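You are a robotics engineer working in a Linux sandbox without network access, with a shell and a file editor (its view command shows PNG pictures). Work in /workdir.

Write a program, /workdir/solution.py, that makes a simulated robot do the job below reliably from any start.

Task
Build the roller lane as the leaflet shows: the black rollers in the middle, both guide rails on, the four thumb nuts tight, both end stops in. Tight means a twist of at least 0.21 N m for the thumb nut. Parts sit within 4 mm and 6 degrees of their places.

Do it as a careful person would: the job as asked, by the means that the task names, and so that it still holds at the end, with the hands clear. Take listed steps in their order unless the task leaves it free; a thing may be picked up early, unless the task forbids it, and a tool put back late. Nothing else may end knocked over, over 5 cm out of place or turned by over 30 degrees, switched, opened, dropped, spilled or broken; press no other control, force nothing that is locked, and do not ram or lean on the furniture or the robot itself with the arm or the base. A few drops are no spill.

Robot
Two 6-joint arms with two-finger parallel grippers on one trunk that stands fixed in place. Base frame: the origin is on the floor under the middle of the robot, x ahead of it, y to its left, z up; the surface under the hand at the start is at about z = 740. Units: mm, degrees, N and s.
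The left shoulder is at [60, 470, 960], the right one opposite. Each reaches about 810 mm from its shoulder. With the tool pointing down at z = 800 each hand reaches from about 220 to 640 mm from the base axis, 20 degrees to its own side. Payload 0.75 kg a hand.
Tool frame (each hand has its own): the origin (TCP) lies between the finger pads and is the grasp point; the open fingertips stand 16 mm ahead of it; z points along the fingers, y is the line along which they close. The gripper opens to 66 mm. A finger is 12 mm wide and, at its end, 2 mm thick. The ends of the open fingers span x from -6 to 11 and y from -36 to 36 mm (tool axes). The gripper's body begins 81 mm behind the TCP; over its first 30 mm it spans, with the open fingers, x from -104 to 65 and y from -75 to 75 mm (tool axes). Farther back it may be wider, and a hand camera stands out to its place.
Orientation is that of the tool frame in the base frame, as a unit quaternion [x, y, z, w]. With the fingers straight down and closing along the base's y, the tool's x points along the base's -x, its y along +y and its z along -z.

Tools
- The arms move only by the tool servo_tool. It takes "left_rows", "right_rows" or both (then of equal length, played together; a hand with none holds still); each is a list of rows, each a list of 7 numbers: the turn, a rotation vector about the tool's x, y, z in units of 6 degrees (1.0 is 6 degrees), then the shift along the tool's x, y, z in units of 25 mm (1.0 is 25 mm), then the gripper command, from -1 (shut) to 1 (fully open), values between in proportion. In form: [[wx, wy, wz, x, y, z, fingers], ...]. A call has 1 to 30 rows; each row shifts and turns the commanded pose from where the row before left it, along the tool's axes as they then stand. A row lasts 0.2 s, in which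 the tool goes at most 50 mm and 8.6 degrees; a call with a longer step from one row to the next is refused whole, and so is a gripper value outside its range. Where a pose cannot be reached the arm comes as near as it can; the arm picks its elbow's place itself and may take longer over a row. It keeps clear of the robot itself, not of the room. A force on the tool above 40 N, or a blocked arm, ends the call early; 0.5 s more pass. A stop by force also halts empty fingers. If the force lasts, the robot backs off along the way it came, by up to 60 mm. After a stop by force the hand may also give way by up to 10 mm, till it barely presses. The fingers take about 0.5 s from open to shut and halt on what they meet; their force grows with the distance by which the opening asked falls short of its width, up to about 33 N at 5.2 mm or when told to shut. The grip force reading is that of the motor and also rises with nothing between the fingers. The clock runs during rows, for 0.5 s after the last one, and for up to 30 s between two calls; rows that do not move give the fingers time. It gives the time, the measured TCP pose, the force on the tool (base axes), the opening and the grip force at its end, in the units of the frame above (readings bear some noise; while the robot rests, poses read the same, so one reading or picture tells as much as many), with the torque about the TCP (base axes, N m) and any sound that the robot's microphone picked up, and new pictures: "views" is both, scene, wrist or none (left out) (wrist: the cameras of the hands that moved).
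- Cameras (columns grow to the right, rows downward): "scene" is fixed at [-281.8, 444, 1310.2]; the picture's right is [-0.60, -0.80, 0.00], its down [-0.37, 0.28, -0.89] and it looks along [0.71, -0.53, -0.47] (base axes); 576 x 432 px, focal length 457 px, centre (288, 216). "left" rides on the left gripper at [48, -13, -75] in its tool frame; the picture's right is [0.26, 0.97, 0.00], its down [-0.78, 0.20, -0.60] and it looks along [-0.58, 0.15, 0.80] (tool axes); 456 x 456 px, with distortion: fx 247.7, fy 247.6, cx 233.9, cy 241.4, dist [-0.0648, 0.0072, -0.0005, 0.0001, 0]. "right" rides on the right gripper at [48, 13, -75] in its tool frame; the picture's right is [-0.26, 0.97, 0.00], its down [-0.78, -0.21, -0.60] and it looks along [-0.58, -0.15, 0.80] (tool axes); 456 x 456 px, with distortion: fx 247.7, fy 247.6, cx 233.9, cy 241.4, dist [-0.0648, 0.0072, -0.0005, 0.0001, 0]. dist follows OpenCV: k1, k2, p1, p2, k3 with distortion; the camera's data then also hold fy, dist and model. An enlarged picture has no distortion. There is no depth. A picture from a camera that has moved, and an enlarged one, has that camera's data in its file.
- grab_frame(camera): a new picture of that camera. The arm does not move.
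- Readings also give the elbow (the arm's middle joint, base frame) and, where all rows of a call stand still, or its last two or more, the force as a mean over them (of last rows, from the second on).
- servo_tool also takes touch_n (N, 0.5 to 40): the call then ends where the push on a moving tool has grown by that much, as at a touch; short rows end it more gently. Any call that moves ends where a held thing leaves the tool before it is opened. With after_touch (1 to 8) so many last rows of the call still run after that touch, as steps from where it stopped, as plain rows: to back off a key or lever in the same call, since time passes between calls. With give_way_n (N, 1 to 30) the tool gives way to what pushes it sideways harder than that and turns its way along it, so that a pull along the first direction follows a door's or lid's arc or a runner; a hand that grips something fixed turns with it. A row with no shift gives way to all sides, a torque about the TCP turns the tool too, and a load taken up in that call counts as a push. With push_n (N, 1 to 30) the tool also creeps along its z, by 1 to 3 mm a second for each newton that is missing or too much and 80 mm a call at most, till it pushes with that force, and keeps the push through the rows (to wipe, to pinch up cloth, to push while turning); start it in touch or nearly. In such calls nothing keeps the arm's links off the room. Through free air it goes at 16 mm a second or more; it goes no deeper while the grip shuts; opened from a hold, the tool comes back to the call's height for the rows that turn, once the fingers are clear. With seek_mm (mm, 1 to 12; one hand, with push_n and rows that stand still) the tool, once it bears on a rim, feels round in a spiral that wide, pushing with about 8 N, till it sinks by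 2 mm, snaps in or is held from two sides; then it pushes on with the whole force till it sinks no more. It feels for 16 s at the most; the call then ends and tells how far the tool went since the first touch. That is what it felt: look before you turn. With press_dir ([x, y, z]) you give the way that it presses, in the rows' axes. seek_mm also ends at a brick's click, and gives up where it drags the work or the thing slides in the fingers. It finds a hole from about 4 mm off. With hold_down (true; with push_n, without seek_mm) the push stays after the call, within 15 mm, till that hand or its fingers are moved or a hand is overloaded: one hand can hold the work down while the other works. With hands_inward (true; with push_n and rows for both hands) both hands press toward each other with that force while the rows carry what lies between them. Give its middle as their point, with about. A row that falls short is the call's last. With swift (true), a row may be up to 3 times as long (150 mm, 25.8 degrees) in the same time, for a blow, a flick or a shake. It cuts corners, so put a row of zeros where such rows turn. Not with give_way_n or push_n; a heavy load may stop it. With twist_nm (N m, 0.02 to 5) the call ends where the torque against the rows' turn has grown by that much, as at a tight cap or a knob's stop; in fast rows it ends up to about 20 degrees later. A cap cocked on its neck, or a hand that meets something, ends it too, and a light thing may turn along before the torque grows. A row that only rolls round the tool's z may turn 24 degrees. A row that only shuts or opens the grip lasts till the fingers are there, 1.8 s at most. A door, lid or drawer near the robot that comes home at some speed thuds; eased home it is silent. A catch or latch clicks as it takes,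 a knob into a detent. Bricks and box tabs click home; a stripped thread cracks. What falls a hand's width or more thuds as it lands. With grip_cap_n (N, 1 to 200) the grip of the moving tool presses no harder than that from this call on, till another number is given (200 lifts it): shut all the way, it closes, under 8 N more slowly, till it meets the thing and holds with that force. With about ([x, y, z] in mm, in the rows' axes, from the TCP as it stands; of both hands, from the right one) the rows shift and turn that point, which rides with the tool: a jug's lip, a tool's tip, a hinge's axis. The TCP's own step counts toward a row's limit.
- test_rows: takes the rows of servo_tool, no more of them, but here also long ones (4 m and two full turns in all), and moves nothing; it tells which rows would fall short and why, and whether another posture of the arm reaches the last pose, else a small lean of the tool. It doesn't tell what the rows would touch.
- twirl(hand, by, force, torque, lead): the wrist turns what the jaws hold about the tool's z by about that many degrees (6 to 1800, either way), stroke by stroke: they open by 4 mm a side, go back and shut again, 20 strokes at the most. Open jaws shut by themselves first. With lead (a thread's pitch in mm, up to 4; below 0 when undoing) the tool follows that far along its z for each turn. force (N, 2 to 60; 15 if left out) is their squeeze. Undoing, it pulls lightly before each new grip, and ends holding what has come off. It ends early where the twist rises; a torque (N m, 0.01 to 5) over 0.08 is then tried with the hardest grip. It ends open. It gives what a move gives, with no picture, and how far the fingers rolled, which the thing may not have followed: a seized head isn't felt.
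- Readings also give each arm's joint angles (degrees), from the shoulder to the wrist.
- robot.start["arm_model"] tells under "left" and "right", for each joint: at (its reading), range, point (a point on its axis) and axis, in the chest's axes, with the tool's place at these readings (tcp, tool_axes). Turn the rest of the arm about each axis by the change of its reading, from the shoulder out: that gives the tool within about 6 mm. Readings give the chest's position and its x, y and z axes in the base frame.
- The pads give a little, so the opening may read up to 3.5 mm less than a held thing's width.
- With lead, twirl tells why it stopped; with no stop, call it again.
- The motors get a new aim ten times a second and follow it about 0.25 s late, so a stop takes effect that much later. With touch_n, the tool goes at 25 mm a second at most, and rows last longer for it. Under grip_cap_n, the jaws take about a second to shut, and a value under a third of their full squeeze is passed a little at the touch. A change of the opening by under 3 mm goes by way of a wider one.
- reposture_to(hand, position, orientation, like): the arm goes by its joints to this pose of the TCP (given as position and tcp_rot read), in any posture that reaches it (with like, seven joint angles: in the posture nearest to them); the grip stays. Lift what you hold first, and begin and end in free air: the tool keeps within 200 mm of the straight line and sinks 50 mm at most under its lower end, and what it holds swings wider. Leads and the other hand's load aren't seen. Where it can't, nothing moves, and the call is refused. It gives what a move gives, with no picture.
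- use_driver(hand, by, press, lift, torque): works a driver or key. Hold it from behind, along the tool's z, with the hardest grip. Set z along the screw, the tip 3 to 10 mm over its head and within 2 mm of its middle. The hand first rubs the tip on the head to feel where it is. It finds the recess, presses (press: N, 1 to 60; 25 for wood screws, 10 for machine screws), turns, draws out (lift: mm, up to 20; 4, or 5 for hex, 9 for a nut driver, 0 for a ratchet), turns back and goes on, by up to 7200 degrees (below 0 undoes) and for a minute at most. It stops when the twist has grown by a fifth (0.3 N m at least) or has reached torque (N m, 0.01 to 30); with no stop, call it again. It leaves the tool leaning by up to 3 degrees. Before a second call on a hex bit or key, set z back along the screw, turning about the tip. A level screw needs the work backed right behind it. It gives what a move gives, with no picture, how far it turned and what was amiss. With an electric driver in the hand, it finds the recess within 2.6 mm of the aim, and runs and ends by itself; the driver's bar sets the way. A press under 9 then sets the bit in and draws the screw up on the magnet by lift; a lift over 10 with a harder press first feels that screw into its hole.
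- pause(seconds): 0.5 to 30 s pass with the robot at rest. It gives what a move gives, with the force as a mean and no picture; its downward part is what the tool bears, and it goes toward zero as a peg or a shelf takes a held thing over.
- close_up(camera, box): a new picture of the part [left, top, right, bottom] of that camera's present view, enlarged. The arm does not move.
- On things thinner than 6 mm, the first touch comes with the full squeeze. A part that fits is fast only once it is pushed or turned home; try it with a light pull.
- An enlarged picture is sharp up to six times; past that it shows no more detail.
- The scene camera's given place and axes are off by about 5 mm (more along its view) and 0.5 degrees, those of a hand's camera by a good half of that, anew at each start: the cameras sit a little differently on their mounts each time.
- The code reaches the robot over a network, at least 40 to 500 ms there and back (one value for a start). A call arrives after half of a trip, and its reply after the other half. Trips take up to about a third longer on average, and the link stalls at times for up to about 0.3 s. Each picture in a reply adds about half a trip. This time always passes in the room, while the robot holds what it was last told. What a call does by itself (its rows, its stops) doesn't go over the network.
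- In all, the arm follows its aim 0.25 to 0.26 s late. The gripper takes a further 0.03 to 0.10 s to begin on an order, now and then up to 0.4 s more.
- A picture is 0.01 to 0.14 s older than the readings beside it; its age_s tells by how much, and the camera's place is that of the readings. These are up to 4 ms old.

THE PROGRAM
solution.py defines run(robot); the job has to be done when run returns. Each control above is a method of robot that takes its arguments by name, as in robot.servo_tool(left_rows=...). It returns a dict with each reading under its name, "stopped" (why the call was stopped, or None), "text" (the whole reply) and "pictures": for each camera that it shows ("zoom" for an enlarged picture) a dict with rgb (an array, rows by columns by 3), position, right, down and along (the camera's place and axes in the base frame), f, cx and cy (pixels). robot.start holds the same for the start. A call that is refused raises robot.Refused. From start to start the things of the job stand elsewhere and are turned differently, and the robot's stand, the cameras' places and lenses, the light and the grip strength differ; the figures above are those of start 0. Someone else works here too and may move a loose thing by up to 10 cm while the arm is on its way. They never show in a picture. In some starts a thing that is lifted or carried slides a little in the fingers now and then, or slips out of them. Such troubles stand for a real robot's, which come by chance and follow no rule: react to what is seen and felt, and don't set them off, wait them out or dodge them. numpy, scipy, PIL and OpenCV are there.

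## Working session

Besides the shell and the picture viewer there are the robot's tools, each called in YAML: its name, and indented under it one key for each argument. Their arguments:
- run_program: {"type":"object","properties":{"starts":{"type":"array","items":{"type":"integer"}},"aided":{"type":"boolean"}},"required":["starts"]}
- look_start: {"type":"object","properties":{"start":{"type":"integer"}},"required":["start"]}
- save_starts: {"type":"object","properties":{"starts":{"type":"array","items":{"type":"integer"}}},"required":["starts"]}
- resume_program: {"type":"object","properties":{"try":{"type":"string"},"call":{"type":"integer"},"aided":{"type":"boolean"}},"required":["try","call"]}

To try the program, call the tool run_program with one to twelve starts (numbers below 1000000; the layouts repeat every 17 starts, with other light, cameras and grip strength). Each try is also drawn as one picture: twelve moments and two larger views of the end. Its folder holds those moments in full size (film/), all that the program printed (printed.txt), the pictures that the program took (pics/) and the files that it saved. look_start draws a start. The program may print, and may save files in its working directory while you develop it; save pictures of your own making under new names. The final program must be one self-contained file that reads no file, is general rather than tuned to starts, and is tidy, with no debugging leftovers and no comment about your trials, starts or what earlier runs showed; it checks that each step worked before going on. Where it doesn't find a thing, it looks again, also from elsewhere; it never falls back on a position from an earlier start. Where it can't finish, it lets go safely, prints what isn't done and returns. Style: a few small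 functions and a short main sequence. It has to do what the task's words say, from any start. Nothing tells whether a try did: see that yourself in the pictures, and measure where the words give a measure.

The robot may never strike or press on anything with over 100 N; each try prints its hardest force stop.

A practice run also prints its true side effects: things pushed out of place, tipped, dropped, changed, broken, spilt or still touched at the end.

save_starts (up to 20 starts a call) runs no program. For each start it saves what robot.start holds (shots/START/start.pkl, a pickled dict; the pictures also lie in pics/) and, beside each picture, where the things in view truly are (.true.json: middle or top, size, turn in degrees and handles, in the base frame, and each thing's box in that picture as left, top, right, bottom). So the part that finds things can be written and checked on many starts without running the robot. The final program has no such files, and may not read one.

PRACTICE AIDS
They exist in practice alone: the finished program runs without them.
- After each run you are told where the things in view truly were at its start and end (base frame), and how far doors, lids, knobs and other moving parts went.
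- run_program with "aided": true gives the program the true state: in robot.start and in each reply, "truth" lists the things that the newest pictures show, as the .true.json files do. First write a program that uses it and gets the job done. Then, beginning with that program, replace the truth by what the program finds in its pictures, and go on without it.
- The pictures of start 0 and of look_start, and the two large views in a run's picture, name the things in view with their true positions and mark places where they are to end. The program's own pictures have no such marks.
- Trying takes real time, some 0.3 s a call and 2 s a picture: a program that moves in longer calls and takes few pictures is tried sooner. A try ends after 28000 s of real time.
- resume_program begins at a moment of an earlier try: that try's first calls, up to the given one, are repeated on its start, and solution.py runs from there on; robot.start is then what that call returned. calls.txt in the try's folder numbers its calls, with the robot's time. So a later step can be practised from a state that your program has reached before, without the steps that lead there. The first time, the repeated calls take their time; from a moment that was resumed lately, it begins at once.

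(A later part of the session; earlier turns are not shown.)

```bash
cd /workdir && cat src/c_vision.py src/d_arm.py src/e_cell.py
```

```text
# ---------------------------------------------------------------- seeing

PIXEL_MIDDLE, EDGE_NOISE = .5, 1.0
# Colours relative to the table top.
PAINTS = {"table": (1, 1, 1), "black": (.2, .2, .2), "hand": (.2, .2, .2), "cap": (.42, .42, .44),
          "grey": (.62, .62, .65), "steel": (.75, .75, .75), "blue": (.25, .42, .85),
          "red": (1.05, .3, .28), "yellow": (1.05, .82, .15), "brass": (.4, .3, .1)}
PAINT_NAMES = list(PAINTS)
PAINT_RGB = np.array(list(PAINTS.values()), float)


def paint_ids(*names):
    return [PAINT_NAMES.index(n) for n in names]


def tints(rgb):
    """How blue, red and yellow white-balanced pixels are, each from 0 to 1."""
    r, g, b = np.moveaxis(rgb, -1, 0)
    total = np.maximum(rgb.max(-1), .12)
    ramp = lambda v, low, high: np.clip((v / total - low) / (high - low), 0, 1)
    return {"blue": ramp(b - r, .15, .35), "red": ramp(r - g, .3, .5),
            "yellow": ramp(np.minimum(g - b, 2 * (g - .55 * r)), .15, .35)}


class Picture:
    """One picture and the camera body that took it."""

    def __init__(self, data, camera):
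        self.camera, self.f = camera, data["f"]
        self.scale = np.array([data["f"], data.get("fy", data["f"])])
        self.centre = np.array([data["cx"], data["cy"]]) - PIXEL_MIDDLE
        self.dist = np.array(data.get("dist", np.zeros(5)), float)
        self.size = np.array(data["rgb"].shape[1::-1])
        self.raw = data["rgb"].astype(np.float32)
        self.rgb = None

    def project(self, points):
        """Pixels and depths of points."""
        p = apply(inv(self.camera.pose), points)
        xy = np.clip(p[..., :2] / np.maximum(p[..., 2:], 1e-3), -1.6, 1.6)
        k1, k2, p1, p2, k3 = self.dist
        r2 = (xy ** 2).sum(-1, keepdims=True)
        xy = xy * (1 + r2 * (k1 + r2 * (k2 + r2 * k3)) + 2 * xy @ [[p2], [p1]]) + r2 * [p2, p1]
        return xy * self.scale + self.centre, p[..., 2]

    def rays(self, pixels):
        xy = (np.asarray(pixels, float).reshape(-1, 1, 2) - self.centre) / self.scale
        xy = cv2.undistortPoints(xy, np.eye(3), self.dist).reshape(-1, 2)
        return unit(np.c_[xy, np.ones(len(xy))]) @ self.camera.pose[:3, :3].T

    def inside(self, pixels, margin=0):
        return ((pixels > margin) & (pixels < self.size - 1 - margin)).all(-1)

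    def sample(self, pixels, image=None):
        pixels = np.asarray(pixels, np.float32)
        image = self.rgb if image is None else image
        return cv2.remap(image, pixels[..., 0], pixels[..., 1], cv2.INTER_LINEAR, borderMode=cv2.BORDER_REPLICATE)

    def balance(self, bodies):
        """Scales the colours so that the table top is white."""
        grid = np.mgrid[4:self.size[0]:12, 4:self.size[1]:12].reshape(2, -1).T
        seen = self.raw[grid[:, 1], grid[:, 0]]
        paint = cast(bodies, self.camera.position, self.rays(grid))[1]
        plain = (np.ptp(seen, axis=1) < .3 * seen.max(1)) & (seen.max(1) > 70)
        table = plain & (paint == 0)
        chosen = seen[table if table.sum() > 30 else plain if plain.sum() > 30 else ...]
        self.rgb = self.raw / np.maximum(np.median(chosen, axis=0), 40)


def cast(bodies, eye, rays):
    """Distance, paint and body number of what each ray meets first."""
    distance = np.full(len(rays), np.inf)
    paint, owner = np.zeros(len(rays), int), np.full(len(rays), -1)
    for number, body in enumerate(bodies):
        t = body.pose
        local_eye, local_rays = apply(inv(t), eye), rays @ t[:3, :3]
        for solid in body.solids:
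            to = solid.middle - local_eye
            reach = to @ to - solid.radius ** 2
            near = np.flatnonzero(local_rays @ to > (np.sqrt(reach) if reach > 0 else -np.inf))
            if len(near):
                d = solid.hit(local_eye, local_rays[near])
                nearer = d < distance[near]
                near = near[nearer]
                distance[near], paint[near], owner[near] = d[nearer], PAINT_NAMES.index(solid.paint), number
    return distance, paint, owner


def usable(inner, outer):
    """Which pairs of paints give an edge whose sign of contrast is known."""
    steel, dark = paint_ids("steel"), paint_ids("black", "hand", "cap", "blue", "red", "yellow")
    contrast = np.linalg.norm(PAINT_RGB[inner] - PAINT_RGB[outer], axis=1)
    vague = (np.isin(inner, steel) & ~np.isin(outer, dark)) | (np.isin(outer, steel) & ~np.isin(inner, dark))
    return (contrast > .3) & ~vague & (outer != PAINT_NAMES.index("hand"))


class Edges:
    """Points along the visible outlines of some bodies in a picture."""

    def __init__(self, picture, bodies, wanted, step=4.0, clear=2.5):
        self.picture, self.bodies = picture, bodies
        eye = picture.camera.position
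        ends, owner, paint = [np.zeros((0, 2, 3))], [], []
        for number, body in enumerate(bodies):
            if any(body is w for w in wanted):
                t = body.pose
                local_eye = apply(inv(t), eye)
                for solid in body.solids:
                    if solid.sharp:
                        ends.append(apply(t, solid.outline(local_eye)))
                        owner += [number] * len(ends[-1])
                        paint += [PAINT_NAMES.index(solid.paint)] * len(ends[-1])
        ends = np.concatenate(ends)
        along = ends[:, 1] - ends[:, 0]
        counts = np.ceil(np.linalg.norm(along, axis=1) * picture.f / 250 / .8 + 1e-6).astype(int).clip(1, 600)
        edge = np.repeat(np.arange(len(ends)), counts)
        share = (np.arange(len(edge)) - np.repeat(np.cumsum(counts) - counts, counts) + .5) / counts[edge]
        points = ends[edge, 0] + along[edge] * share[:, None]
        pixels, depth = picture.project(points)
        side = np.cross(unit(points - eye), along[edge] / counts[edge, None])
        length = np.linalg.norm(side, axis=1) * picture.f / np.maximum(depth, 1)
        length *= (depth > 15) & picture.inside(pixels, 3)
        keep = np.diff(np.floor(np.cumsum(length) / step), prepend=0) > 0
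        points, side, depth, edge = points[keep], unit(side[keep]), depth[keep], edge[keep]
        owner, paint = np.array(owner, int)[edge], np.array(paint, int)[edge]
        offsets = np.array([-clear, -.3, .3, clear])[:, None, None] * side * (depth / picture.f)[:, None]
        distance, met, who = (a.reshape(4, -1) for a in cast(bodies, eye, unit(points + offsets - eye).reshape(-1, 3)))
        own = (met == paint) & (who == owner)
        flip = own[2] & ~own[1]
        side[flip] *= -1
        met[:, flip], own[:, flip], distance[:, flip] = met[::-1, flip], own[::-1, flip], distance[::-1, flip]
        far = np.linalg.norm(points - eye, axis=1)
        keep = own[0] & own[1] & (met[2] == met[3]) & (distance[2] > far - 3) & usable(paint, met[2])
        self.owner, self.inner, self.outer = owner[keep], paint[keep], met[2, keep]
        self.local, self.local_side = points[keep], side[keep]
        for number in np.unique(self.owner):
            mine, back = self.owner == number, inv(bodies[number].pose)
            self.local[mine] = apply(back, self.local[mine])
            self.local_side[mine] = self.local_side[mine] @ back[:3, :3].T
        self.locate()

    def locate(self):
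        """Where the points now lie, in space and in the picture."""
        self.points, self.side = self.local.copy(), self.local_side.copy()
        for number in np.unique(self.owner):
            mine, t = self.owner == number, self.bodies[number].pose
            self.points[mine], self.side[mine] = apply(t, self.local[mine]), self.local_side[mine] @ t[:3, :3].T
        self.pixels = self.picture.project(self.points)[0]
        along = np.cross(self.side, unit(self.points - self.picture.camera.position))
        tangent = unit(self.picture.project(self.points + .1 * along)[0] - self.pixels)
        outward = (self.picture.project(self.points + .1 * self.side)[0] - self.pixels) / .1
        self.normal = tangent[:, ::-1] * [1, -1]
        rate = (outward * self.normal).sum(1)
        self.normal *= np.sign(rate)[:, None]
        self.rate = np.abs(rate)

    def strength(self, offsets):
        """How much the picture looks like each edge at these distances across it."""
        picture, gaps = self.picture, np.arange(offsets[0] - 2.5, offsets[-1] + 2.6, .5)
        line = self.pixels[:, None] + gaps[None, :, None] * self.normal[:, None]
        sideways = (self.normal[:, ::-1] * [1, -1])[:, None]
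        rgb = sum(picture.sample(line + k * sideways) for k in (-1, 0, 1)) / 3
        level = (rgb * unit(PAINT_RGB[self.outer] - PAINT_RGB[self.inner])[:, None]).sum(2)
        slope = (level[:, 7:-3] + level[:, 6:-4] - level[:, 4:-6] - level[:, 3:-7]) / 2
        tint = tints(rgb)
        plain = 1 - sum(tint.values()).clip(0, 1)
        like = {"table": plain * np.clip((rgb.mean(2) - .3) / .2, 0, 1), "steel": np.ones_like(plain),
                "grey": plain * np.clip((1.05 - rgb.mean(2)) / .15, 0, 1), "brass": 1 - tint["red"],
                "cap": plain * np.clip((.85 - rgb.mean(2)) / .2, 0, 1), **tint}
        like["black"] = like["hand"] = np.clip((.7 - rgb.max(2)) / .2, 0, 1)
        like = np.stack([like[name] for name in PAINT_NAMES])
        rows = np.arange(len(rgb))
        fitting = like[self.inner, rows, :-10] * (.3 + .7 * like[self.outer, rows, 10:])
        return slope, fitting * picture.inside(line[:, 5:-5], 1)

    def match(self, reach):
        """Finds each edge in the picture, up to reach pixels away."""
        self.found, self.quality = self.pixels, np.zeros(len(self.pixels))
        if not len(self.pixels):
            return
        reach = np.broadcast_to(reach, len(self.pixels))
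        widest = np.ceil(reach.max()) + 1
        offsets = np.arange(-widest, widest + .1, .5)
        slope, fitting = self.strength(offsets)
        peak = np.zeros_like(slope, bool)
        peak[:, 1:-1] = (slope[:, 1:-1] >= slope[:, :-2]) & (slope[:, 1:-1] > slope[:, 2:])
        score = np.sqrt(slope.clip(0, .5)) * fitting * peak * (1 - .5 * (offsets / reach[:, None]) ** 2).clip(0)
        rows, best = np.arange(len(slope)), score.argmax(1).clip(1, len(offsets) - 2)
        a, b, c = (slope[rows, best + k] for k in (-1, 0, 1))
        exact = offsets[best] + .25 * ((a - c) / np.minimum(a - 2 * b + c, -1e-6)).clip(-1, 1)
        self.found = self.pixels + exact[:, None] * self.normal
        self.quality = np.clip((b - .04) / .12, 0, 1) * fitting[rows, best] * (score[rows, best] > 0)

    def error(self):
        return ((self.found - self.pixels) * self.normal).sum(1)

    def jacobian(self, free):
        """Pixels that each point moves outward for a small twist of each free body."""
        columns = []
        for body in free:
            t = body.pose
            sign = np.array([b.rides_on(body) for b in self.bodies], float) - self.picture.camera.rides_on(body)
            side = self.side @ t[:3, :3] * (self.rate * sign[self.owner])[:, None]
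            columns += [side, np.radians(np.cross(apply(inv(t), self.points), side))]
        return np.hstack(columns)

    def agreement(self, body=None, within=1.2):
        """Share of the points, and their number, that the picture shows where they belong."""
        mine = np.array([body is None or b is body for b in self.bodies])[self.owner]
        good = (self.quality > .3) & (np.abs(self.error()) < within) & mine
        return good.sum() / max(mine.sum(), 1), int(good.sum())


def fit(pictures, bodies, wanted, free, rounds=6, widest=14.0, priors=None):
    """Moves the free bodies till the outlines of the wanted ones match the pictures."""
    priors = priors or [b.local.copy() for b in free]
    firmness = np.zeros((6 * len(free),) * 2)
    for k, body in enumerate(free):
        firmness[6 * k:6 * k + 6, 6 * k:6 * k + 6] = np.linalg.inv(body.cov)
    prior_cov = cov = np.linalg.inv(firmness)
    sights = [[b for b in bodies if b is not p.camera.parent] for p in pictures]
    for picture, sight in zip(pictures, sights):
        if picture.rgb is None:
            picture.balance(sight)
    for k in range(rounds):
        limit = widest * (2.5 / widest) ** (k / max(rounds - 2, 1))
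        edges = [Edges(p, sight, wanted) for p, sight in zip(pictures, sights)]
        for e in edges:
            j = e.jacobian(free)
            doubt = np.sqrt(((j @ prior_cov) * j).sum(1))
            e.reach = np.clip(2 + 2.5 * doubt, 2.5, max(limit, 2.5))
            e.match(e.reach)
        for inner in range(4):
            normal = firmness.copy()
            pull = firmness @ np.concatenate([to_twist(inv(b.local) @ p) for b, p in zip(free, priors)])
            for e in edges:
                j, error = e.jacobian(free), e.error()
                scale = np.maximum(e.reach * .5 * .6 ** inner, .6)
                weight = e.quality / (1 + (error / scale) ** 2) ** 2 / np.maximum(scale, EDGE_NOISE) ** 2
                normal += j.T @ (j * weight[:, None])
                pull += j.T @ (error * weight)
            cov = np.linalg.inv(normal)
            for body, twist in zip(free, (cov @ pull).reshape(-1, 6)):
                body.local = body.local @ from_twist(twist)
            for e in edges:
                e.locate()
    return edges, [cov[6 * k:6 * k + 6, 6 * k:6 * k + 6] for k in range(len(free))]


# ---------------------------------------------------------------- the arms

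OPEN = 66.0
# Degrees by which the command of each joint must lead it to overcome its friction.
FRICTION, SAG = np.array([.1, 1.0, .22, .08, .15, .15]), np.array([0, -.8, .4, -.2, -.35, 0])
PAD = np.array([2.5, 0, 10])


def camera_pose(data):
    u, _, v = np.linalg.svd(np.c_[data["right"], data["down"], data["along"]])
    return pose(data["position"], u @ v)


class Slack:
    """Learns from pictures how far a tool truly lies from where its motors read it."""

    # Joint zeros, sag, gear errors, the place of the frame, that of the fingers, and what drifts as the arm moves.
    SIGMA = np.r_[[1.0, 1.5, 2, 3, 3, 3], [.3] * 4, [.15] * 12, [15, 15, 4, .3, .3, 1.2], [.4, .3, .5, .15, .15, .15],
                  [.05, .05, .06, .12, .12, .12], [.25] * 3]
    DRIFT = slice(34, 43)

    def __init__(self, shoulder):
        self.shoulder, self.at = shoulder, None
        self.mean, self.cov = np.zeros(len(self.SIGMA)), np.diag(self.SIGMA ** 2)

    def features(self, read):
        q = joints(self.shoulder, read)
        q[1] = min(q[1], 80)
        per_joint, p, back = jacobian(self.shoulder, q), read[:3, 3], read[:3, :3].T
        _, axes, points = links(self.shoulder, q)
        sag = (axes * np.cross(p - 110 * read[:3, 2] - points, -Z)).sum(1)[1:5] / [300, 200, 100, 100]
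        base = np.block([[back, back @ np.radians(np.cross(np.eye(3), p - [500, 0, TABLE_Z])).T], [0 * back, back]])
        q = np.radians(q)
        return np.hstack([per_joint, per_joint[:, 1:5] * sag, per_joint * np.sin(q), per_joint * np.cos(q),
                          base, np.eye(6), per_joint, np.eye(6)[:, :3]])

    def moved(self, read):
        """Lets the local part of what was learnt fade with the way gone."""
        if self.at is not None:
            far, turned = gap(self.at, read)
            keep = np.ones(len(self.mean))
            keep[self.DRIFT] = np.exp(-far / 200 - turned / 50)
            self.mean = self.mean * keep
            self.cov = self.cov * np.outer(keep, keep) + np.diag((1 - keep ** 2) * self.SIGMA ** 2)
        self.at = read

    def true(self, read):
        return read @ from_twist(self.features(read) @ self.mean)

    def read(self, true, rounds=3):
        read = true
        for _ in range(rounds):
            read = true @ inv(from_twist(self.features(read) @ self.mean))
        return read

    def doubt(self, read):
        f = self.features(read)
        return f @ self.cov @ f.T + spread(.15, .05)

    def learn(self, read, seen, seen_cov):
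        f, doubt = self.features(read), self.doubt(read)
        gain = self.cov @ f.T @ np.linalg.inv(doubt)
        self.mean = self.mean + gain @ (to_twist(inv(read) @ seen) - f @ self.mean)
        self.cov = self.cov - gain @ (doubt - seen_cov) @ gain.T


class Arm:
    """One arm with its gripper and camera. Poses are true ones unless they are called read or command."""

    def __init__(self, cell, name):
        self.cell, self.name, self.side = cell, name, 1 if name == "left" else -1
        start = cell.robot.start
        self.shoulder = np.add(start["chest position"], start["arm_model"][name]["point"][1])
        self.slack = Slack(self.shoulder)
        self.tool, self.limbs = Body(PALM), Body()
        self.fingers = [Body(solids, parent=self.tool) for solids in FINGERS]
        self.note(start)
        self.command, self.width, self.held = self.read, OPEN, None
        self.target, self.aim, self.way, self.trim = self.q, self.q, np.zeros(6), np.zeros(6)
        self.camera = Body(local=inv(self.read) @ camera_pose(start["pictures"][name]), parent=self.tool,
                           cov=spread(2.5, 2, 3, .35, .35, .35))

    def note(self, reply):
        """Takes in the readings of a reply."""
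        get = lambda key: reply[f"{self.name}_{key}"]
        self.read = pose(get("position"), Rotation.from_quat(get("tcp_rot")).as_matrix())
        self.q = np.delete(get("joint angles"), 2) * [-self.side, 1, 1, -self.side, 1, -self.side]
        self.opening, self.force, self.torque = get("opening"), np.array(get("wrist_force")), np.array(get("ft_torque"))
        self.slack.moved(self.read)
        self.tool.local, self.tool.cov = self.slack.true(self.read), self.slack.doubt(self.read)
        for side, finger in zip((-1, 1), self.fingers):
            finger.local = pose([0, side * self.opening / 2, 0])
        self.limbs.solids = limb_solids(self.shoulder, self.q)

    @property
    def pose(self):
        return self.tool.local

    def angles(self, goal):
        return joints(self.shoulder, self.slack.read(goal))

    def rows(self, q, width):
        """The rows toward these joint angles, each joint led by as much as its friction holds it back."""
        ahead = q + self.trim
        turning = np.abs(ahead - self.aim) > [.03, .2, .06, .06, .06, .06]
        self.way = np.where(turning, np.sign(ahead - self.aim), self.way)
        led = (ahead + SAG + self.way * FRICTION).clip(JOINT_LOW, JOINT_HIGH)
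        start, command = self.command, links(self.shoulder, led)[0]
        far, turned = gap(start, command)
        n = int(max(far / 45, turned / 8.3)) + 1
        steps = [blend(start, command, k / n) for k in range(n + 1)]
        self.aim, self.target, self.command, self.width = np.where(turning, ahead, self.aim), q, command, width
        twists = [to_twist(inv(a) @ b) for a, b in zip(steps, steps[1:])]
        return [np.r_[v[3:] / 6, v[:3] / 25, np.clip(width / 33 - 1, -1, 1)].tolist() for v in twists]

    def play(self, path, widths=None, **options):
        """Runs through joint angles. Tells why it was stopped, if it was."""
        widths = np.broadcast_to(self.width if widths is None else widths, len(path))
        rows = [row for q, width in zip(path, widths) for row in self.rows(q, float(width))]
        for k in range(0, len(rows), 30):
            reply = self.cell.call("servo_tool", **{f"{self.name}_rows": rows[k:k + 30]}, **options)
            if reply["stopped"]:
                self.command, self.aim, self.target, self.trim = self.read, self.q, self.q, np.zeros(6)
                return reply["stopped"]
        return None

    def set_fingers(self, width, **options):
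        return self.play([self.target] * 2, width, **options)

    @property
    def goal(self):
        """The pose that the arm was last sent to."""
        return self.slack.true(links(self.shoulder, self.target)[0])

    def line(self, goal, step=8.0):
        """Joint angles along a straight line to a pose."""
        start, end = links(self.shoulder, self.target)[0], self.slack.read(goal)
        far, turned = gap(start, end)
        n = int(max(far / step, 3 * turned / step)) + 1
        return [joints(self.shoulder, blend(start, end, (k + 1) / n)) for k in range(n)]

    def strain(self, goal):
        """How near to its limits a pose takes the arm: 0 is easy, infinite is out of reach."""
        if np.linalg.norm(goal[:3, 3] - HAND * goal[:3, 2] - self.shoulder) > 650:
            return np.inf
        read = self.slack.read(goal, 1)
        q, far = joints(self.shoulder, read), np.linalg.norm(read[:3, 3] - HAND * read[:3, 2] - self.shoulder)
        room = np.array([(600 - far) / 25, (far - 200) / 60, (69.3 - q[1]) / 5, (110 - abs(q[3])) / 60, (q[4] - 12) / 20,
                         (121 - q[4]) / 15, (168 - abs(q[5])) / 30, (125 - abs(q[0])) / 20])
        return np.inf if room.min() < 0 else ((1 - room).clip(0) ** 2).sum()

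    def clearance(self, goal, obstacles, width=None, load=None):
        """How far the arm, with the tool at a pose and a load in the fingers, is from touching anything."""
        half = (self.width if width is None else width) / 2
        placed = [(PALM, goal), (limb_solids(self.shoulder, joints(self.shoulder, goal)), np.eye(4))]
        placed += [(solids, goal @ pose([0, s * half, 0])) for s, solids in zip((-1, 1), FINGERS)]
        placed += [(load.solids, goal @ load.local)] if load else []
        distances = Hull(placed).distances(obstacles, goal[:3, :3])
        return min(distances[:len(PALM) + 2].min() - 4, distances.min())

    def miss(self, goal, points):
        """How far some points that ride on the tool are from where the goal puts them."""
        return apply(goal, points) - apply(self.pose, points)

    def steps(self, points, shifts, tilt=(0, 0, 0), shoulder_cost=5.0):
        """Joint steps that shift points on the tool, with as little tilt and work for the sticky shoulder as may be."""
        j = jacobian(self.shoulder, self.q)
        rates = [self.pose[:3, :3] @ (j[:3] + np.radians(np.cross(j[3:].T, p)).T) for p in points]
        weight = np.tile([1, 1, .6], len(points)) / np.sqrt(len(points))
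        a = np.vstack([np.vstack(rates) * weight[:, None], j[3:], np.diag([.7, shoulder_cost, .7, .5, .5, .3])])
        return np.linalg.lstsq(a, np.r_[np.ravel(shifts) * weight, tilt, np.zeros(6)], rcond=None)[0]

    def correct(self, goal, points, gain=.7, **more):
        self.trim = self.trim + gain * self.steps(points, self.miss(goal, points), to_twist(inv(self.pose) @ goal)[3:], **more)

    def settle(self, goal, within=1.0, points=(PAD,), tries=8):
        """Corrects the command till these points on the tool rest where the goal puts them."""
        for _ in range(tries):
            if np.linalg.norm(self.miss(goal, points) * [1, 1, .6], axis=1).max() < within:
                return True
            self.correct(goal, points, shoulder_cost=2.5)
            if self.play([self.angles(goal)]):
                break
        return False


# ---------------------------------------------------------------- the work place

class Cell:
    """The robot, and what it knows of the things on the table."""

    def __init__(self, robot):
        self.robot = robot
        self.frame = Body(frame_solids(), pose([520, 0, TABLE_Z]), cov=spread(15, 15, 3, .1, .1, 1.5))
        self.stands = Body(stand_solids(), parent=self.frame)
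        self.bounds = Body(bound_solids(), parent=self.frame)
        self.parts = []
        self.arms = self.left, self.right = Arm(self, "left"), Arm(self, "right")
        self.scene_camera = Body(local=camera_pose(robot.start["pictures"]["scene"]), cov=spread(5, 5, 8, .5, .5, .5))

    def call(self, tool, **arguments):
        reply = getattr(self.robot, tool)(**arguments)
        if "left_position" in reply:
            for arm in self.arms:
                arm.note(reply)
        return reply

    def other(self, arm):
        return self.right if arm is self.left else self.left

    def add(self, kind, where, cov):
        self.parts.append(Body(SHAPES[kind], where, None, cov, kind))
        return self.parts[-1]

    def bodies(self):
        return [self.frame, self.stands] + self.parts + [b for arm in self.arms for b in arm.fingers + [arm.tool, arm.limbs]]

    def picture(self, arm=None, around=None):
        """A picture from a hand's camera or the scene camera, enlarged around some points if they are given."""
        name, camera = (arm.name, arm.camera) if arm else ("scene", self.scene_camera)
        if around is not None:
            whole = Picture(self.robot.start["pictures"][name], camera)
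            pixels = whole.project(around)[0]
            zoom = np.clip((whole.size / (np.ptp(pixels, axis=0) + 24)).min(), 1, 6)
            half = whole.size / zoom / 2
            middle = np.clip((pixels.min(0) + pixels.max(0)) / 2, half, whole.size - half)
            if zoom > 1.15:
                reply = self.call("close_up", camera=name, box=np.r_[middle - half, middle + half].round().astype(int).tolist())
                return Picture(reply["pictures"]["zoom"], camera)
        return Picture(self.call("grab_frame", camera=name)["pictures"][name], camera)

    def measure(self, pictures, parts=(), rounds=6, widest=14.0):
        """Fits the hands that matter and these parts to the pictures. Returns the matched edges."""
        parts = list(parts)
        arms = [a for a in self.arms if any(b.rides_on(a.tool) for b in [p.camera for p in pictures] + parts)]
        free = [a.tool for a in arms] + parts + [self.scene_camera] * any(p.camera is self.scene_camera for p in pictures)
        wanted = [self.frame, self.stands] + parts + [p for p in self.parts if p.parent is self.frame and p not in parts]
        wanted += [f for a in arms for f in a.fingers if any(p.camera is not a.camera for p in pictures)]
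        edges, covs = fit(pictures, self.bodies(), wanted, free, rounds, widest)
        for arm, cov in zip(arms, covs):
            arm.slack.learn(arm.read, arm.pose, cov)
        for body, cov in zip(free[len(arms):], covs[len(arms):]):
            body.cov = cov + spread(.2, .02)
        return edges

    def obstacles(self, arm, skip=(), with_other=True):
        """What an arm must keep clear of."""
        other = self.other(arm)
        things = [self.frame, self.stands, self.bounds] + self.parts + ([other.tool, other.limbs] + other.fingers) * with_other
        return Hull([(b.solids, b.pose) for b in things if b not in skip and not b.rides_on(arm.tool)])
```

```bash
cd /workdir && cat src/f_move.py src/g_hand.py src/h_nut.py
```

```text
# ---------------------------------------------------------------- finding a way

class Trouble(Exception):
    """A step did not work."""


def grip(point, lean):
    """Tool pose on a part: the pads at this point of it, closing along its y, the fingers leaning toward its x."""
    rotation = turn(Y, -lean) @ np.diag([-1.0, 1, -1])
    return pose(point - rotation @ PAD, rotation)


def way_out(tool):
    """The steepest direction in which a thing slides out from between the fingers."""
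    return unit(Z - tool[:3, 1] * tool[2, 1])


def raised(arm, tool, by):
    """A pose higher up, drawn toward the shoulder as far as the reach demands."""
    inward = unit((arm.shoulder - tool[:3, 3]) * [1, 1, 0])
    poses = (shifted(tool, by * Z + back * inward) for back in (0, 10, 25, 50, -25, -60))
    return next((p for p in poses if arm.strain(p) < np.inf), None)


def routes(arm, goal):
    """Ways to a pose as corners in the joints: straight, over what is in the way, and drawn back toward the shoulder."""
    here, end = arm.goal, arm.angles(goal)
    for up, down in ((0, 0), (0, 40), (40, 0), (40, 40), (0, 90), (90, 0), (90, 40), (40, 90), (90, 90), (150, 150)):
        lifted = [raised(arm, tool, by) for tool, by in ((here, up), (goal, down)) if by]
        if all(tool is not None for tool in lifted):
            yield [arm.target] + [arm.angles(tool) for tool in lifted] + [end]
    dice = np.random.default_rng(0)
    for _ in range(60):
        vias = [q + dice.normal([0, -18, 12, 0, 10, 0], [12, 14, 14, 10, 15, 15]) for q in (arm.target, end)]
        if all(arm.strain(arm.slack.true(links(arm.shoulder, q)[0])) < np.inf for q in vias):
            yield [arm.target, *vias, end]


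def travel(arm, goal, margin=18.0):
    """Takes an arm to a pose through free air."""
    obstacles = arm.cell.obstacles(arm)
    room = lambda tool: arm.clearance(tool, obstacles, load=arm.held)
    ends = [(tool[:3, 3], room(tool)) for tool in (arm.goal, goal)]
    best = (-margin / 2, None)
    for corners in routes(arm, goal):
        path, worst = [q for a, b in zip(corners, corners[1:]) for q in sweep(arm.shoulder, a, b)], 0.0
        for tool in (arm.slack.true(links(arm.shoulder, q)[0]) for q in path):
            needed = min([margin] + [least - 3 + .15 * np.linalg.norm(tool[:3, 3] - p) for p, least in ends])
            worst = min(worst, room(tool) - needed)
            if worst < best[0]:
                break
        best = max(best, (worst, path), key=lambda b: b[0])
        if worst == 0:
            break
    trace("travel", arm.name, len(corners), len(path), best[0])
    if best[1] is None:
        raise Trouble(f"no free way for the {arm.name} arm")
    arm.trim = np.zeros(6)
    if arm.play(best[1]):
        raise Trouble(f"the {arm.name} arm met something on its way")


def park(arm):
    """Takes an arm to its own side, out of the other one's way."""
    travel(arm, pose(arm.shoulder + [290, -arm.side * 40, 20], turn(Z, -arm.side * 8) @ np.diag([-1.0, 1, -1])))


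def viewpoint(arm, points, toward=None, near=220.0):
    """A tool pose from which a hand's camera has a free view of these points, at best from that direction."""
    cell, middle, options = arm.cell, np.mean(points, axis=0), []
    for azimuth in range(0, 360, 20):
        for slope in (22, 35, 50, 65):
            rotation = turn(Z, azimuth) @ turn(Y, slope - 70) @ np.diag([-1.0, 1, -1])
            sight = rotation @ turn(Y, -20) @ Z
            for far in near * np.array([.8, 1, 1.3, 1.7, 2.2]):
                tool = pose(middle - far * sight - rotation @ arm.camera.local[:3, 3], rotation)
                wish = 0 if toward is None else 3 * (1 - abs(sight @ unit(toward)))
                options.append((abs(np.log(far / near)) * 1.5 + abs(slope - 40) / 60 + wish, tool))
    options.sort(key=lambda o: o[0])
    obstacles = cell.obstacles(arm)
    sight = [b for b in cell.bodies() if not b.rides_on(arm.tool) and b is not arm.limbs]
    best = (np.inf, None)
    for cost, tool in options:
        if cost > best[0]:
            break
        cost += arm.strain(tool)
        if cost < best[0]:
            eye = (tool @ arm.camera.local)[:3, 3]
            hidden = cast(sight, eye, unit(points - eye))[0] < np.linalg.norm(points - eye, axis=1) - 3
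            cost += 4 * hidden.mean()
            if cost < best[0] and arm.clearance(tool, obstacles, load=arm.held) > 35:
                best = (cost, tool)
    if best[1] is None:
        raise Trouble(f"the {arm.name} camera finds no place to look from")
    return best[1]


# ---------------------------------------------------------------- taking and placing

def spun(axis, angles, cost=0.0, about=(0, 0, 0)):
    """Turns of a part about an axis through a point, each with what it costs."""
    return [(cost * abs(a), pose(about) @ pose(rotation=turn(axis, a)) @ pose(np.negative(about))) for a in angles]


def combined(first, second):
    return [(a + b, s @ t) for a, s in first for b, t in second]


FLIPS = spun(Z, (0, 180))


class Kind:
    """How one kind of part is handled."""

    def __init__(self, thickness, opening, grips, turns, points):
        self.thickness, self.opening = thickness, opening
        self.grips, self.turns, self.points = sorted(grips, key=lambda g: g[0]), turns, np.array(points, float)


def grips_along(places, height, leans, far, steep):
    return [((x / far) ** 2 + (lean / steep) ** 2, grip([x, 0, height], lean)) for x in places for lean in leans]


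ROLLER = Kind(2 * ROLLER_RADIUS, OPEN, grips_along((0, -15, -30), 0, (-15, 0, 12, 24, 36), 25, 40),
              combined(FLIPS, spun(X, range(-48, 49, 8), 1 / 40)), [(-BAR_X, 0, 0), (BAR_X, 0, 0)])
KINDS = {"steel": ROLLER, "black": ROLLER,
         "rail": Kind(5, 26, grips_along((0, -30, 30, -55, -75, -92), 20, (-25, -12, 0, 15, 30, 40, 48), 70, 60), FLIPS,
                      [(-STUD_Y, 0, 0), (STUD_Y, 0, 0)]),
         "stop": Kind(4, 26, grips_along((0, -30, 30, -60), 62, (-15, 0, 15, 30, 45), 70, 60), FLIPS, [(-75, 0, 0), (75, 0, 0)]),
         "nut": Kind(2 * NUT_RADIUS, 42, grips_along((0,), 12.5, (0, 15, 25, 35, 42, 48, 54, 60), 1, 60),
                     spun(Z, range(0, 360, 15)), [(0, 0, 0)])}


def easiest(arm, hold, where, turns, obstacles, width, limit=np.inf):
    """Among the turns of a part at a place, the one in which the arm holds it best, and its cost."""
    options = []
    for cost, t in turns:
        tool = where @ t @ hold
        if cost < limit:
            cost += arm.strain(tool)
        if cost < limit:
            options.append((cost + arm.strain(shifted(tool, 30 * way_out(tool))) / 2, len(options), t, tool))
    for cost, _, t, tool in sorted(o for o in options if o[0] < limit):
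        if min(arm.clearance(shifted(tool, up * way_out(tool)), obstacles, width) for up in (0, 15)) > 1.5:
            return cost, t
    return np.inf, None


def choose(arm, part, seat, seat_turns=None, grips=None):
    """The cheapest way to take a part and set it in a seat: cost, grip, and the part's turns at both ends."""
    kind, best = KINDS[part.kind], (np.inf, None, None, None)
    obstacles = arm.cell.obstacles(arm, [part], with_other=False)
    for cost, hold in grips or kind.grips:
        if cost < best[0]:
            to_set, last = easiest(arm, hold, seat, seat_turns or kind.turns, obstacles, kind.thickness + 8, best[0] - cost)
            to_take, first = easiest(arm, hold, part.pose, kind.turns, obstacles, kind.opening, best[0] - cost - to_set)
            if cost + to_set + to_take < best[0]:
                best = (cost + to_set + to_take, hold, first, last)
    return best


def holds(arm, part):
    return -4 < arm.opening - KINDS[part.kind].thickness < 4 and arm.opening > 1.5


def take(arm, part, hold, turned):
    """Looks at a part from above it, grips it and lifts it."""
    cell, kind = arm.cell, KINDS[part.kind]
    tool = part.pose @ turned @ hold
    arm.width = OPEN
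    travel(arm, raised(arm, tool, 65))
    part.cov = spread(3, 3, .5, .3, .3, 2)
    show(cell.measure([cell.picture(arm)], [part]), "pick")
    tool = part.pose @ turned @ hold
    near = shifted(tool, 28 * way_out(tool))
    arm.play(arm.line(near), kind.opening)
    arm.settle(near, 1.5)
    arm.play(arm.line(shifted(tool, 4 * way_out(tool)), 5))
    arm.correct(arm.goal, [PAD])
    arm.play(arm.line(tool, 5))
    arm.settle(tool, 1.0)
    arm.set_fingers(0)
    trace("gripped", part.kind, to_twist(inv(tool) @ arm.pose), arm.opening)
    if not holds(arm, part):
        raise Trouble(f"the fingers missed the {part.kind}")
    slid = to_twist(hold @ inv(arm.pose) @ part.pose @ turned) * [1, 0, 1, 0, 1, 0]
    part.local, part.parent, arm.held = inv(hold) @ from_twist(slid), arm.tool, part
    arm.play(arm.line(shifted(tool, 35 * way_out(tool)), 5))


def inspect(arm, seat):
    """Finds with all cameras how the held part lies in the fingers, just above its seat."""
    cell, part, helper = arm.cell, arm.held, arm.cell.other(arm)
    points = apply(part.pose, KINDS[part.kind].points)
    around = np.vstack([points + [x, y, z] for x in (-22, 22) for y in (-22, 22) for z in (-25, 30)])
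    travel(helper, viewpoint(helper, np.vstack([points, points - 8 * Z]) + [-6, 0, 0]))
    part.cov, before = spread(3, .5, 3, 1.5, 4, 1), part.local
    edges = cell.measure([cell.picture(arm), cell.picture(helper, around), cell.picture(None, around)], [part])
    show(edges, part.kind)
    trace("in hand", to_twist(inv(before) @ part.local), "sd", np.sqrt(np.diag(part.cov)), [e.agreement(part) for e in edges])


def wiggle(arm, points, radius):
    """Joint steps that take the points round a small circle, and swing a long part to and fro."""
    arms = apply(arm.pose, points)
    across = np.cross(Z, arms - arms.mean(0)) / max(np.ptp(arms, axis=0).max() / 2, 1)
    return [arm.steps(points, radius * (np.cos(a) * X + np.sin(a) * Y + .6 * np.sin(1.5 * a) * across), shoulder_cost=30)
            for a in np.arange(16) * np.pi / 4]


def lower(arm, seat, rim, done, press=6.0, within=.8):
    """Lowers the held part straight toward a seat, feeling round where it comes to rest on the rim, that much higher.

    Returns the height over the seat that it got down to."""
    part = arm.held
    goal, points = seat @ inv(part.local), apply(part.local, KINDS[part.kind].points)
    height = lambda: -arm.miss(goal, points)[:, 2].mean()
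    level = (apply(arm.goal, points) - apply(goal, points))[:, 2].mean()
    lag, waits, stalls = 0.0, 0, 0
    while height() > done and stalls < 9 and holds(arm, part):
        before, off = height(), np.linalg.norm(arm.miss(goal, points)[:, :2], axis=1).max()
        if before > rim - 2.5:
            arm.correct(shifted(goal, before * Z), points, .6, shoulder_cost=15)
        if before > rim + 1.5:
            lag = min(before - level, lag + 1.5)
        if rim + 1 < before < rim + 5 and off > within and waits < 5:
            waits += 1
        else:
            level = max(level - 2.5, before - lag - press)
        q = arm.angles(shifted(goal, level * Z))
        path = [q + step for step in wiggle(arm, points, .7 + .35 * stalls)] * (stalls > 0) + [q]
        if arm.play(path):
            break
        pressing = before - lag - level > press - .5
        stalls = stalls + 1 if pressing and before - height() < .7 else 0
        trace("   down %.1f h %.1f lag %.1f stalls %d" % (level, height(), lag, stalls), arm.miss(goal, points)[:, :2].ravel(), arm.force)
    return height()


def let_go(arm, where, parent):
    part, arm.held = arm.held, None
    arm.set_fingers(KINDS[part.kind].thickness + 10)
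    part.put(where, parent, spread(1, 1, 1, .5, .5, .5))
    arm.trim = np.zeros(6)
    arm.play(arm.line(shifted(arm.pose, 35 * way_out(arm.pose)), 6))


# ---------------------------------------------------------------- turning a nut

def on_stud(seat, hold, height, angle):
    return shifted(seat, height * Z) @ pose(rotation=turn(Z, angle)) @ hold


def arc(arm, seat, hold, obstacles, step=5):
    """The first angle and the length of the best stroke round a stud with this grip."""
    costs = []
    for angle in range(0, 360, step):
        low, high = (on_stud(seat, hold, height, angle) for height in (-1, 22))
        cost = max(arm.strain(low), arm.strain(high))
        costs.append(cost if cost < 1.2 and arm.clearance(low, obstacles, KINDS["nut"].opening) > 2 else np.inf)
    for count in range(130 // step, 3, -1):
        sums = sum(np.roll(costs, k) for k in range(count + 1))
        if sums.min() < np.inf:
            return step * int(sums.argmin()), step * count
    return 0, 0


def stroke(arm, seat, hold, height, first, length):
    """Grips the nut, turns it clockwise by orbiting round the stud, lets go and swings back."""
    angles = np.linspace(first, first - length, int(length / 7.5) + 2)
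    path = [arm.angles(on_stud(seat, hold, height - 1 - PITCH * (first - a) / 360, a)) for a in angles]
    arm.play(path[:1] * 3 + path[1:], 0)
    gripped, twist = arm.opening, arm.torque[2]
    off = arm.miss(on_stud(seat, hold, height, first - length), [PAD])[0]; yaw=to_twist(on_stud(seat, hold, height, first - length)@inv(arm.pose))[5]
    start = on_stud(seat, hold, height - PITCH * length / 360, first)
    arm.play(path[-1:] * 3 + path[-2:0:-1] + [arm.angles(start)], KINDS["nut"].opening)
    trace("   stroke h %.1f op %.1f twist %.2f lag %.1f" % (height, gripped, twist, yaw), off, arm.miss(start, [PAD])[0])
    arm.correct(start, [PAD], .5, shoulder_cost=2.5)
    arm.settle(start, 2.2, tries=3)
    return gripped, twist
```

```bash
cd /workdir && cat dev/tools.py dev/x_nut.py dev/fake.py
```

```text
import pickle, time, os
np.set_printoptions(precision=2, suppress=True, linewidth=170)
LOG=[]
def dump(): pickle.dump(LOG,open('log.pkl','wb'))
def down(yaw=0,lean=(0,0)):
    return Rotation.from_rotvec(np.radians([lean[1],-lean[0],0])).as_matrix()@turn(Z,yaw)@np.diag([-1.,1,-1])
def from_truth(cell,truth):
    r1=min((t for t in truth if 'roller' in t['name']),key=lambda t:t['centre'][0])['centre']
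    cell.frame.local=pose([r1[0]+167,r1[1]-335,740.])
    for t in truth:
        c=np.array(t['centre']); R=turn(Z,t['yaw']); n=t['name']
        if 'roller' in n: k,T=('steel' if 'steel' in n else 'black'),pose(c,turn(Z,90))
        elif 'rail' in n: k,T='rail',pose(c-[0,0,18],R)
        elif 'stop' in n: k,T='stop',pose(c-[0,0,41],turn(Z,90))
        elif 'nut' in n: k,T='nut',pose(c-[0,0,9],R)
        else: continue
        b=cell.add(k,T,spread(.5,.5,.3,.05,.05,.4))
        if k not in ('nut','rail'): b.put(T,cell.frame,b.cov)
def draw(e,scale=1.0,text=None):
    im=cv2.resize(e.picture.raw.astype(np.uint8),None,fx=scale,fy=scale,interpolation=cv2.INTER_CUBIC)
    err=e.error() if hasattr(e,'found') else np.zeros(len(e.pixels)); q=getattr(e,'quality',np.ones(len(err)))
    for p,r,w in zip(e.pixels,err,q):
        c=(0,255,0) if w>.3 and abs(r)<1 else (255,160,0) if w>.3 else (255,0,255)
        cv2.circle(im,tuple(np.round(((p+.5)*scale-.5)*8).astype(int)),8,c,-1,cv2.LINE_AA,3)
    if text: cv2.putText(im,text,(3,14),0,.45,(0,255,255),1,cv2.LINE_AA)
    return im
def sheet(ims,name,cols=4):
    h=max(i.shape[0] for i in ims); w=max(i.shape[1] for i in ims)
    W=np.zeros((h*((len(ims)+cols-1)//cols),w*cols,3),np.uint8)
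    for j,i in enumerate(ims): W[j//cols*h:j//cols*h+i.shape[0],j%cols*w:j%cols*w+i.shape[1]]=i
    cv2.imwrite(name,W[:,:,::-1])
def campose(c):
    R=np.c_[c['right'],c['down'],c['along']]; u,_,v=np.linalg.svd(R); return pose(c['position'],u@v)

SHEET=[]
def show(edges,tag):
    for e in edges: SHEET.append(cv2.resize(draw(e,text=tag+' %.2f %d'%e.agreement()),None,fx=1,fy=1))
def trace(*a):
    def f(x):
        if isinstance(x,(list,tuple)): return '['+' '.join(f(y) for y in x)+']'
        if isinstance(x,(float,np.floating)): return '%.2f'%x
        return str(x)
    with open('trace.txt','a') as o: print(*map(f,a),file=o)
def truth_of(cell,name,near):
    name={'steel':'roller','black':'roller'}.get(name,name)
    T=[t for t in getattr(cell,'last_truth',[]) if name in t['name']]
    if not T: return None
    t=min(T,key=lambda t:np.linalg.norm(np.array(t['centre'])-near)); return t['centre'],t['yaw'],t.get('tilt')
_call=Cell.call
def call(self,tool,**a):
    r=_call(self,tool,**a); self.n=getattr(self,'n',0)+1
    if r.get('truth'): self.last_truth=r['truth']
    self.last=r
    if r.get('stopped'): trace('   STOP',self.n,tool,r['stopped'])
    if 'sound' in r.get('text',''): trace('   SOUND',self.n,[l for l in r['text'].split('\n') if 'sound' in l])
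    return r
Cell.call=call
def save_sheets():
    for k in range(0,len(SHEET),12): sheet([cv2.resize(i,None,fx=.7,fy=.7,interpolation=cv2.INTER_AREA) for i in SHEET[k:k+12]],f'sheet{k//12}.png',4)
def calibrate(cell,arm):
    C=cell.frame.position; s=arm.side
    for k,(P,yaw,w) in enumerate((([-120,s*140,200],-s*20,66),([-40,s*190,180],-s*80,28))):
        T=pose(C+P,down(yaw,(10,-s*10))); travel(arm,T); arm.set_fingers(w); p=cell.picture(arm)
        e,c=fit([p],cell.bodies(),arm.fingers,[arm.camera]); arm.camera.cov=c[0]+spread(.2,.05)
        e=cell.measure([p],rounds=8,widest=30)
    arm.set_fingers(66)
def do_rail(cell,side):
    F=cell.frame.pose
    seat=F@pose([side*90,0,60],turn(Z,90))
    turns=combined(FLIPS,spun(X,(0,5,-5,9,-9,12,-12,15,-15,18,-18,21,-21),.25,(0,0,1.6)))
    plans=[(choose(a,p,shifted(seat,10*Z),turns),a,p) for p in cell.parts if p.kind=='rail' and p.parent is None for a in cell.arms]
    (c,hold,first,last),arm,rail=min(plans,key=lambda p:p[0][0]); tilt=np.degrees(np.arccos(last[2,2]))
    take(arm,rail,hold,first); Q=seat@last
    travel(arm,shifted(Q,42*Z)@inv(rail.local))
    inspect(arm,Q)
    T=shifted(Q,34*Z)@inv(rail.local); arm.play(arm.line(T)); arm.settle(T,1.5,apply(rail.local,KINDS['rail'].points))
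    h=lower(arm,Q,21,1+12*np.sin(np.radians(tilt)))
    let_go(arm,seat,cell.frame); park(cell.other(arm)); park(arm)
def run(robot):
    cell=Cell(robot); from_truth(cell,robot.start['truth']); C=cell.frame.position; F=cell.frame.pose
    try:
        park(cell.right); calibrate(cell,cell.left); park(cell.left); calibrate(cell,cell.right); park(cell.right)
        do_rail(cell,1); do_rail(cell,-1); SHEET.clear(); trace('RAILS DONE',cell.n)
        arm=cell.right
        for side in (-1,1):
            seat=F@pose([side*90,-150,60+RAIL_FOOT]); obs=cell.obstacles(arm,with_other=False)
            arcs=[(arc(arm,seat,hold,obs),c,hold) for c,hold in KINDS['nut'].grips]; trace('ARCS',[a[0] for a in arcs])
            (first,length),_,hold=max(arcs,key=lambda a:a[0][1]-15*a[1])
            plans=[(choose(arm,p,shifted(seat,10*Z),spun(Z,[first]),[(0,hold)]),p) for p in cell.parts if p.kind=='nut' and p.parent is None]
            (c,hold,t0,last),nut=min(plans,key=lambda p:p[0][0]); trace('PLAN',c,'lean',np.degrees(np.arcsin(hold[0,2])),first,length)
            take(arm,nut,hold,t0); Q=seat@last
            travel(arm,shifted(Q,36*Z)@inv(nut.local))
            inspect(arm,Q); trace('est',nut.position+[0,0,9],to_twist(inv(Q)@nut.pose)[3:],truth_of(cell,'nut',nut.position))
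            T=shifted(Q,28*Z)@inv(nut.local); arm.play(arm.line(T)); arm.settle(T,1.5,apply(nut.local,KINDS['nut'].points))
            h=lower(arm,Q,17,10,within=.7)
            cell.picture(); trace('ON STUD',h,truth_of(cell,'nut',nut.position))
            arm.held=None; nut.put(shifted(seat,h*Z),cell.frame,spread(.3,.3,3,.3,.3,.1)); arm.trim=arm.trim*0
            pts=apply(seat,[[x,y,z] for x in (-20,20) for y in(-20,20) for z in (-5,40)]); extra=0; rolled=0
            while extra<3 and rolled<6000:
                n=int(np.ceil(360/length)) if rolled else 1
                for k in range(n):
                    stroke(arm,seat,hold,h,first,length); h=max(h-PITCH*length/360,0); rolled+=length
                nut.put(shifted(seat,h*Z),cell.frame,spread(.3,.3,2.5,.3,.3,.1))
                e=cell.measure([cell.picture(arm),cell.picture(cell.left,pts)],[nut]); h2=nut.position[2]-seat[2,3]
                if rolled<700 or h2<1.2: show(e,'turn')
                trace('TURNED',rolled,'h pred',h,'seen',h2,[x.agreement(nut) for x in e],truth_of(cell,'nut',nut.position)); h=max(h2,0)
                extra+=h2<.7
            arm.play(arm.line(shifted(arm.pose,35*Z),6)); park(cell.left); park(arm)
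    except Trouble as e: import traceback; trace('TROUBLE',traceback.format_exc())
    finally: save_sheets()
# kinematic stand-in robot, for catching plain errors before a real run
import sys,pickle,json,numpy as np,importlib.util,os
spec=importlib.util.spec_from_file_location('sol','/workdir/solution.py'); S=importlib.util.module_from_spec(spec); spec.loader.exec_module(S)
S.FRICTION[:]=0; S.SAG[:]=0; S.holds=lambda *a:True
class Fake:
    class Refused(Exception): pass
    def __init__(s,n):
        s.start=pickle.load(open(f'/workdir/shots/{n}/start.pkl','rb')); T={}
        for c in ('scene','left','right'):
            for t in json.load(open(f'/workdir/shots/{n}/pics/000_{c}.true.json'))['things']: T[(t['name'],tuple(t['centre']))]=t
        s.start['truth']=list(T.values()); s.n=0
        s.T={h:S.pose(s.start[h+'_position'],S.Rotation.from_quat(s.start[h+'_tcp_rot']).as_matrix()) for h in('left','right')}; s.op={'left':66,'right':66}
    def reply(s):
        r={'stopped':None,'text':'','truth':s.start['truth']}; s.n+=1
        for h,sg in(('left',1),('right',-1)):
            q=S.joints(np.array([60,470.*sg,960]),s.T[h])*[-sg,1,1,-sg,1,-sg]
            r.update({h+'_position':s.T[h][:3,3].copy(),h+'_tcp_rot':S.Rotation.from_matrix(s.T[h][:3,:3]).as_quat(),h+'_joint angles':np.insert(q,2,0),h+'_opening':s.op[h],h+'_wrist_force':[0,0,0],h+'_ft_torque':[0,0,0],h+'_finger_force':0})
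        return r
    def servo_tool(s,**a):
        for h in('left','right'):
            R=a.get(h+'_rows',[]); assert len(R)<=30
            for r in R:
                assert np.linalg.norm(r[:3])*6<=8.6 and np.linalg.norm(r[3:6])*25<=50,r
                s.T[h]=s.T[h]@S.from_twist(np.r_[np.array(r[3:6])*25,np.array(r[:3])*6]); s.op[h]=33*(r[6]+1)
        return s.reply()
    def twirl(s,**a): return s.reply()
    pause=twirl
    def grab_frame(s,camera,**a):
        d=dict(s.start['pictures'][camera]); d['rgb']=np.full_like(d['rgb'],200); return {'stopped':None,'text':'','pictures':{camera:d,'zoom':d},'truth':s.start['truth']}
    close_up=grab_frame
if __name__=='__main__':
    os.makedirs('/tmp/fake',exist_ok=True); os.chdir('/tmp/fake')
    for n in sys.argv[1:]:
        f=Fake(int(n)); S.run(f); print('calls',f.n)
```

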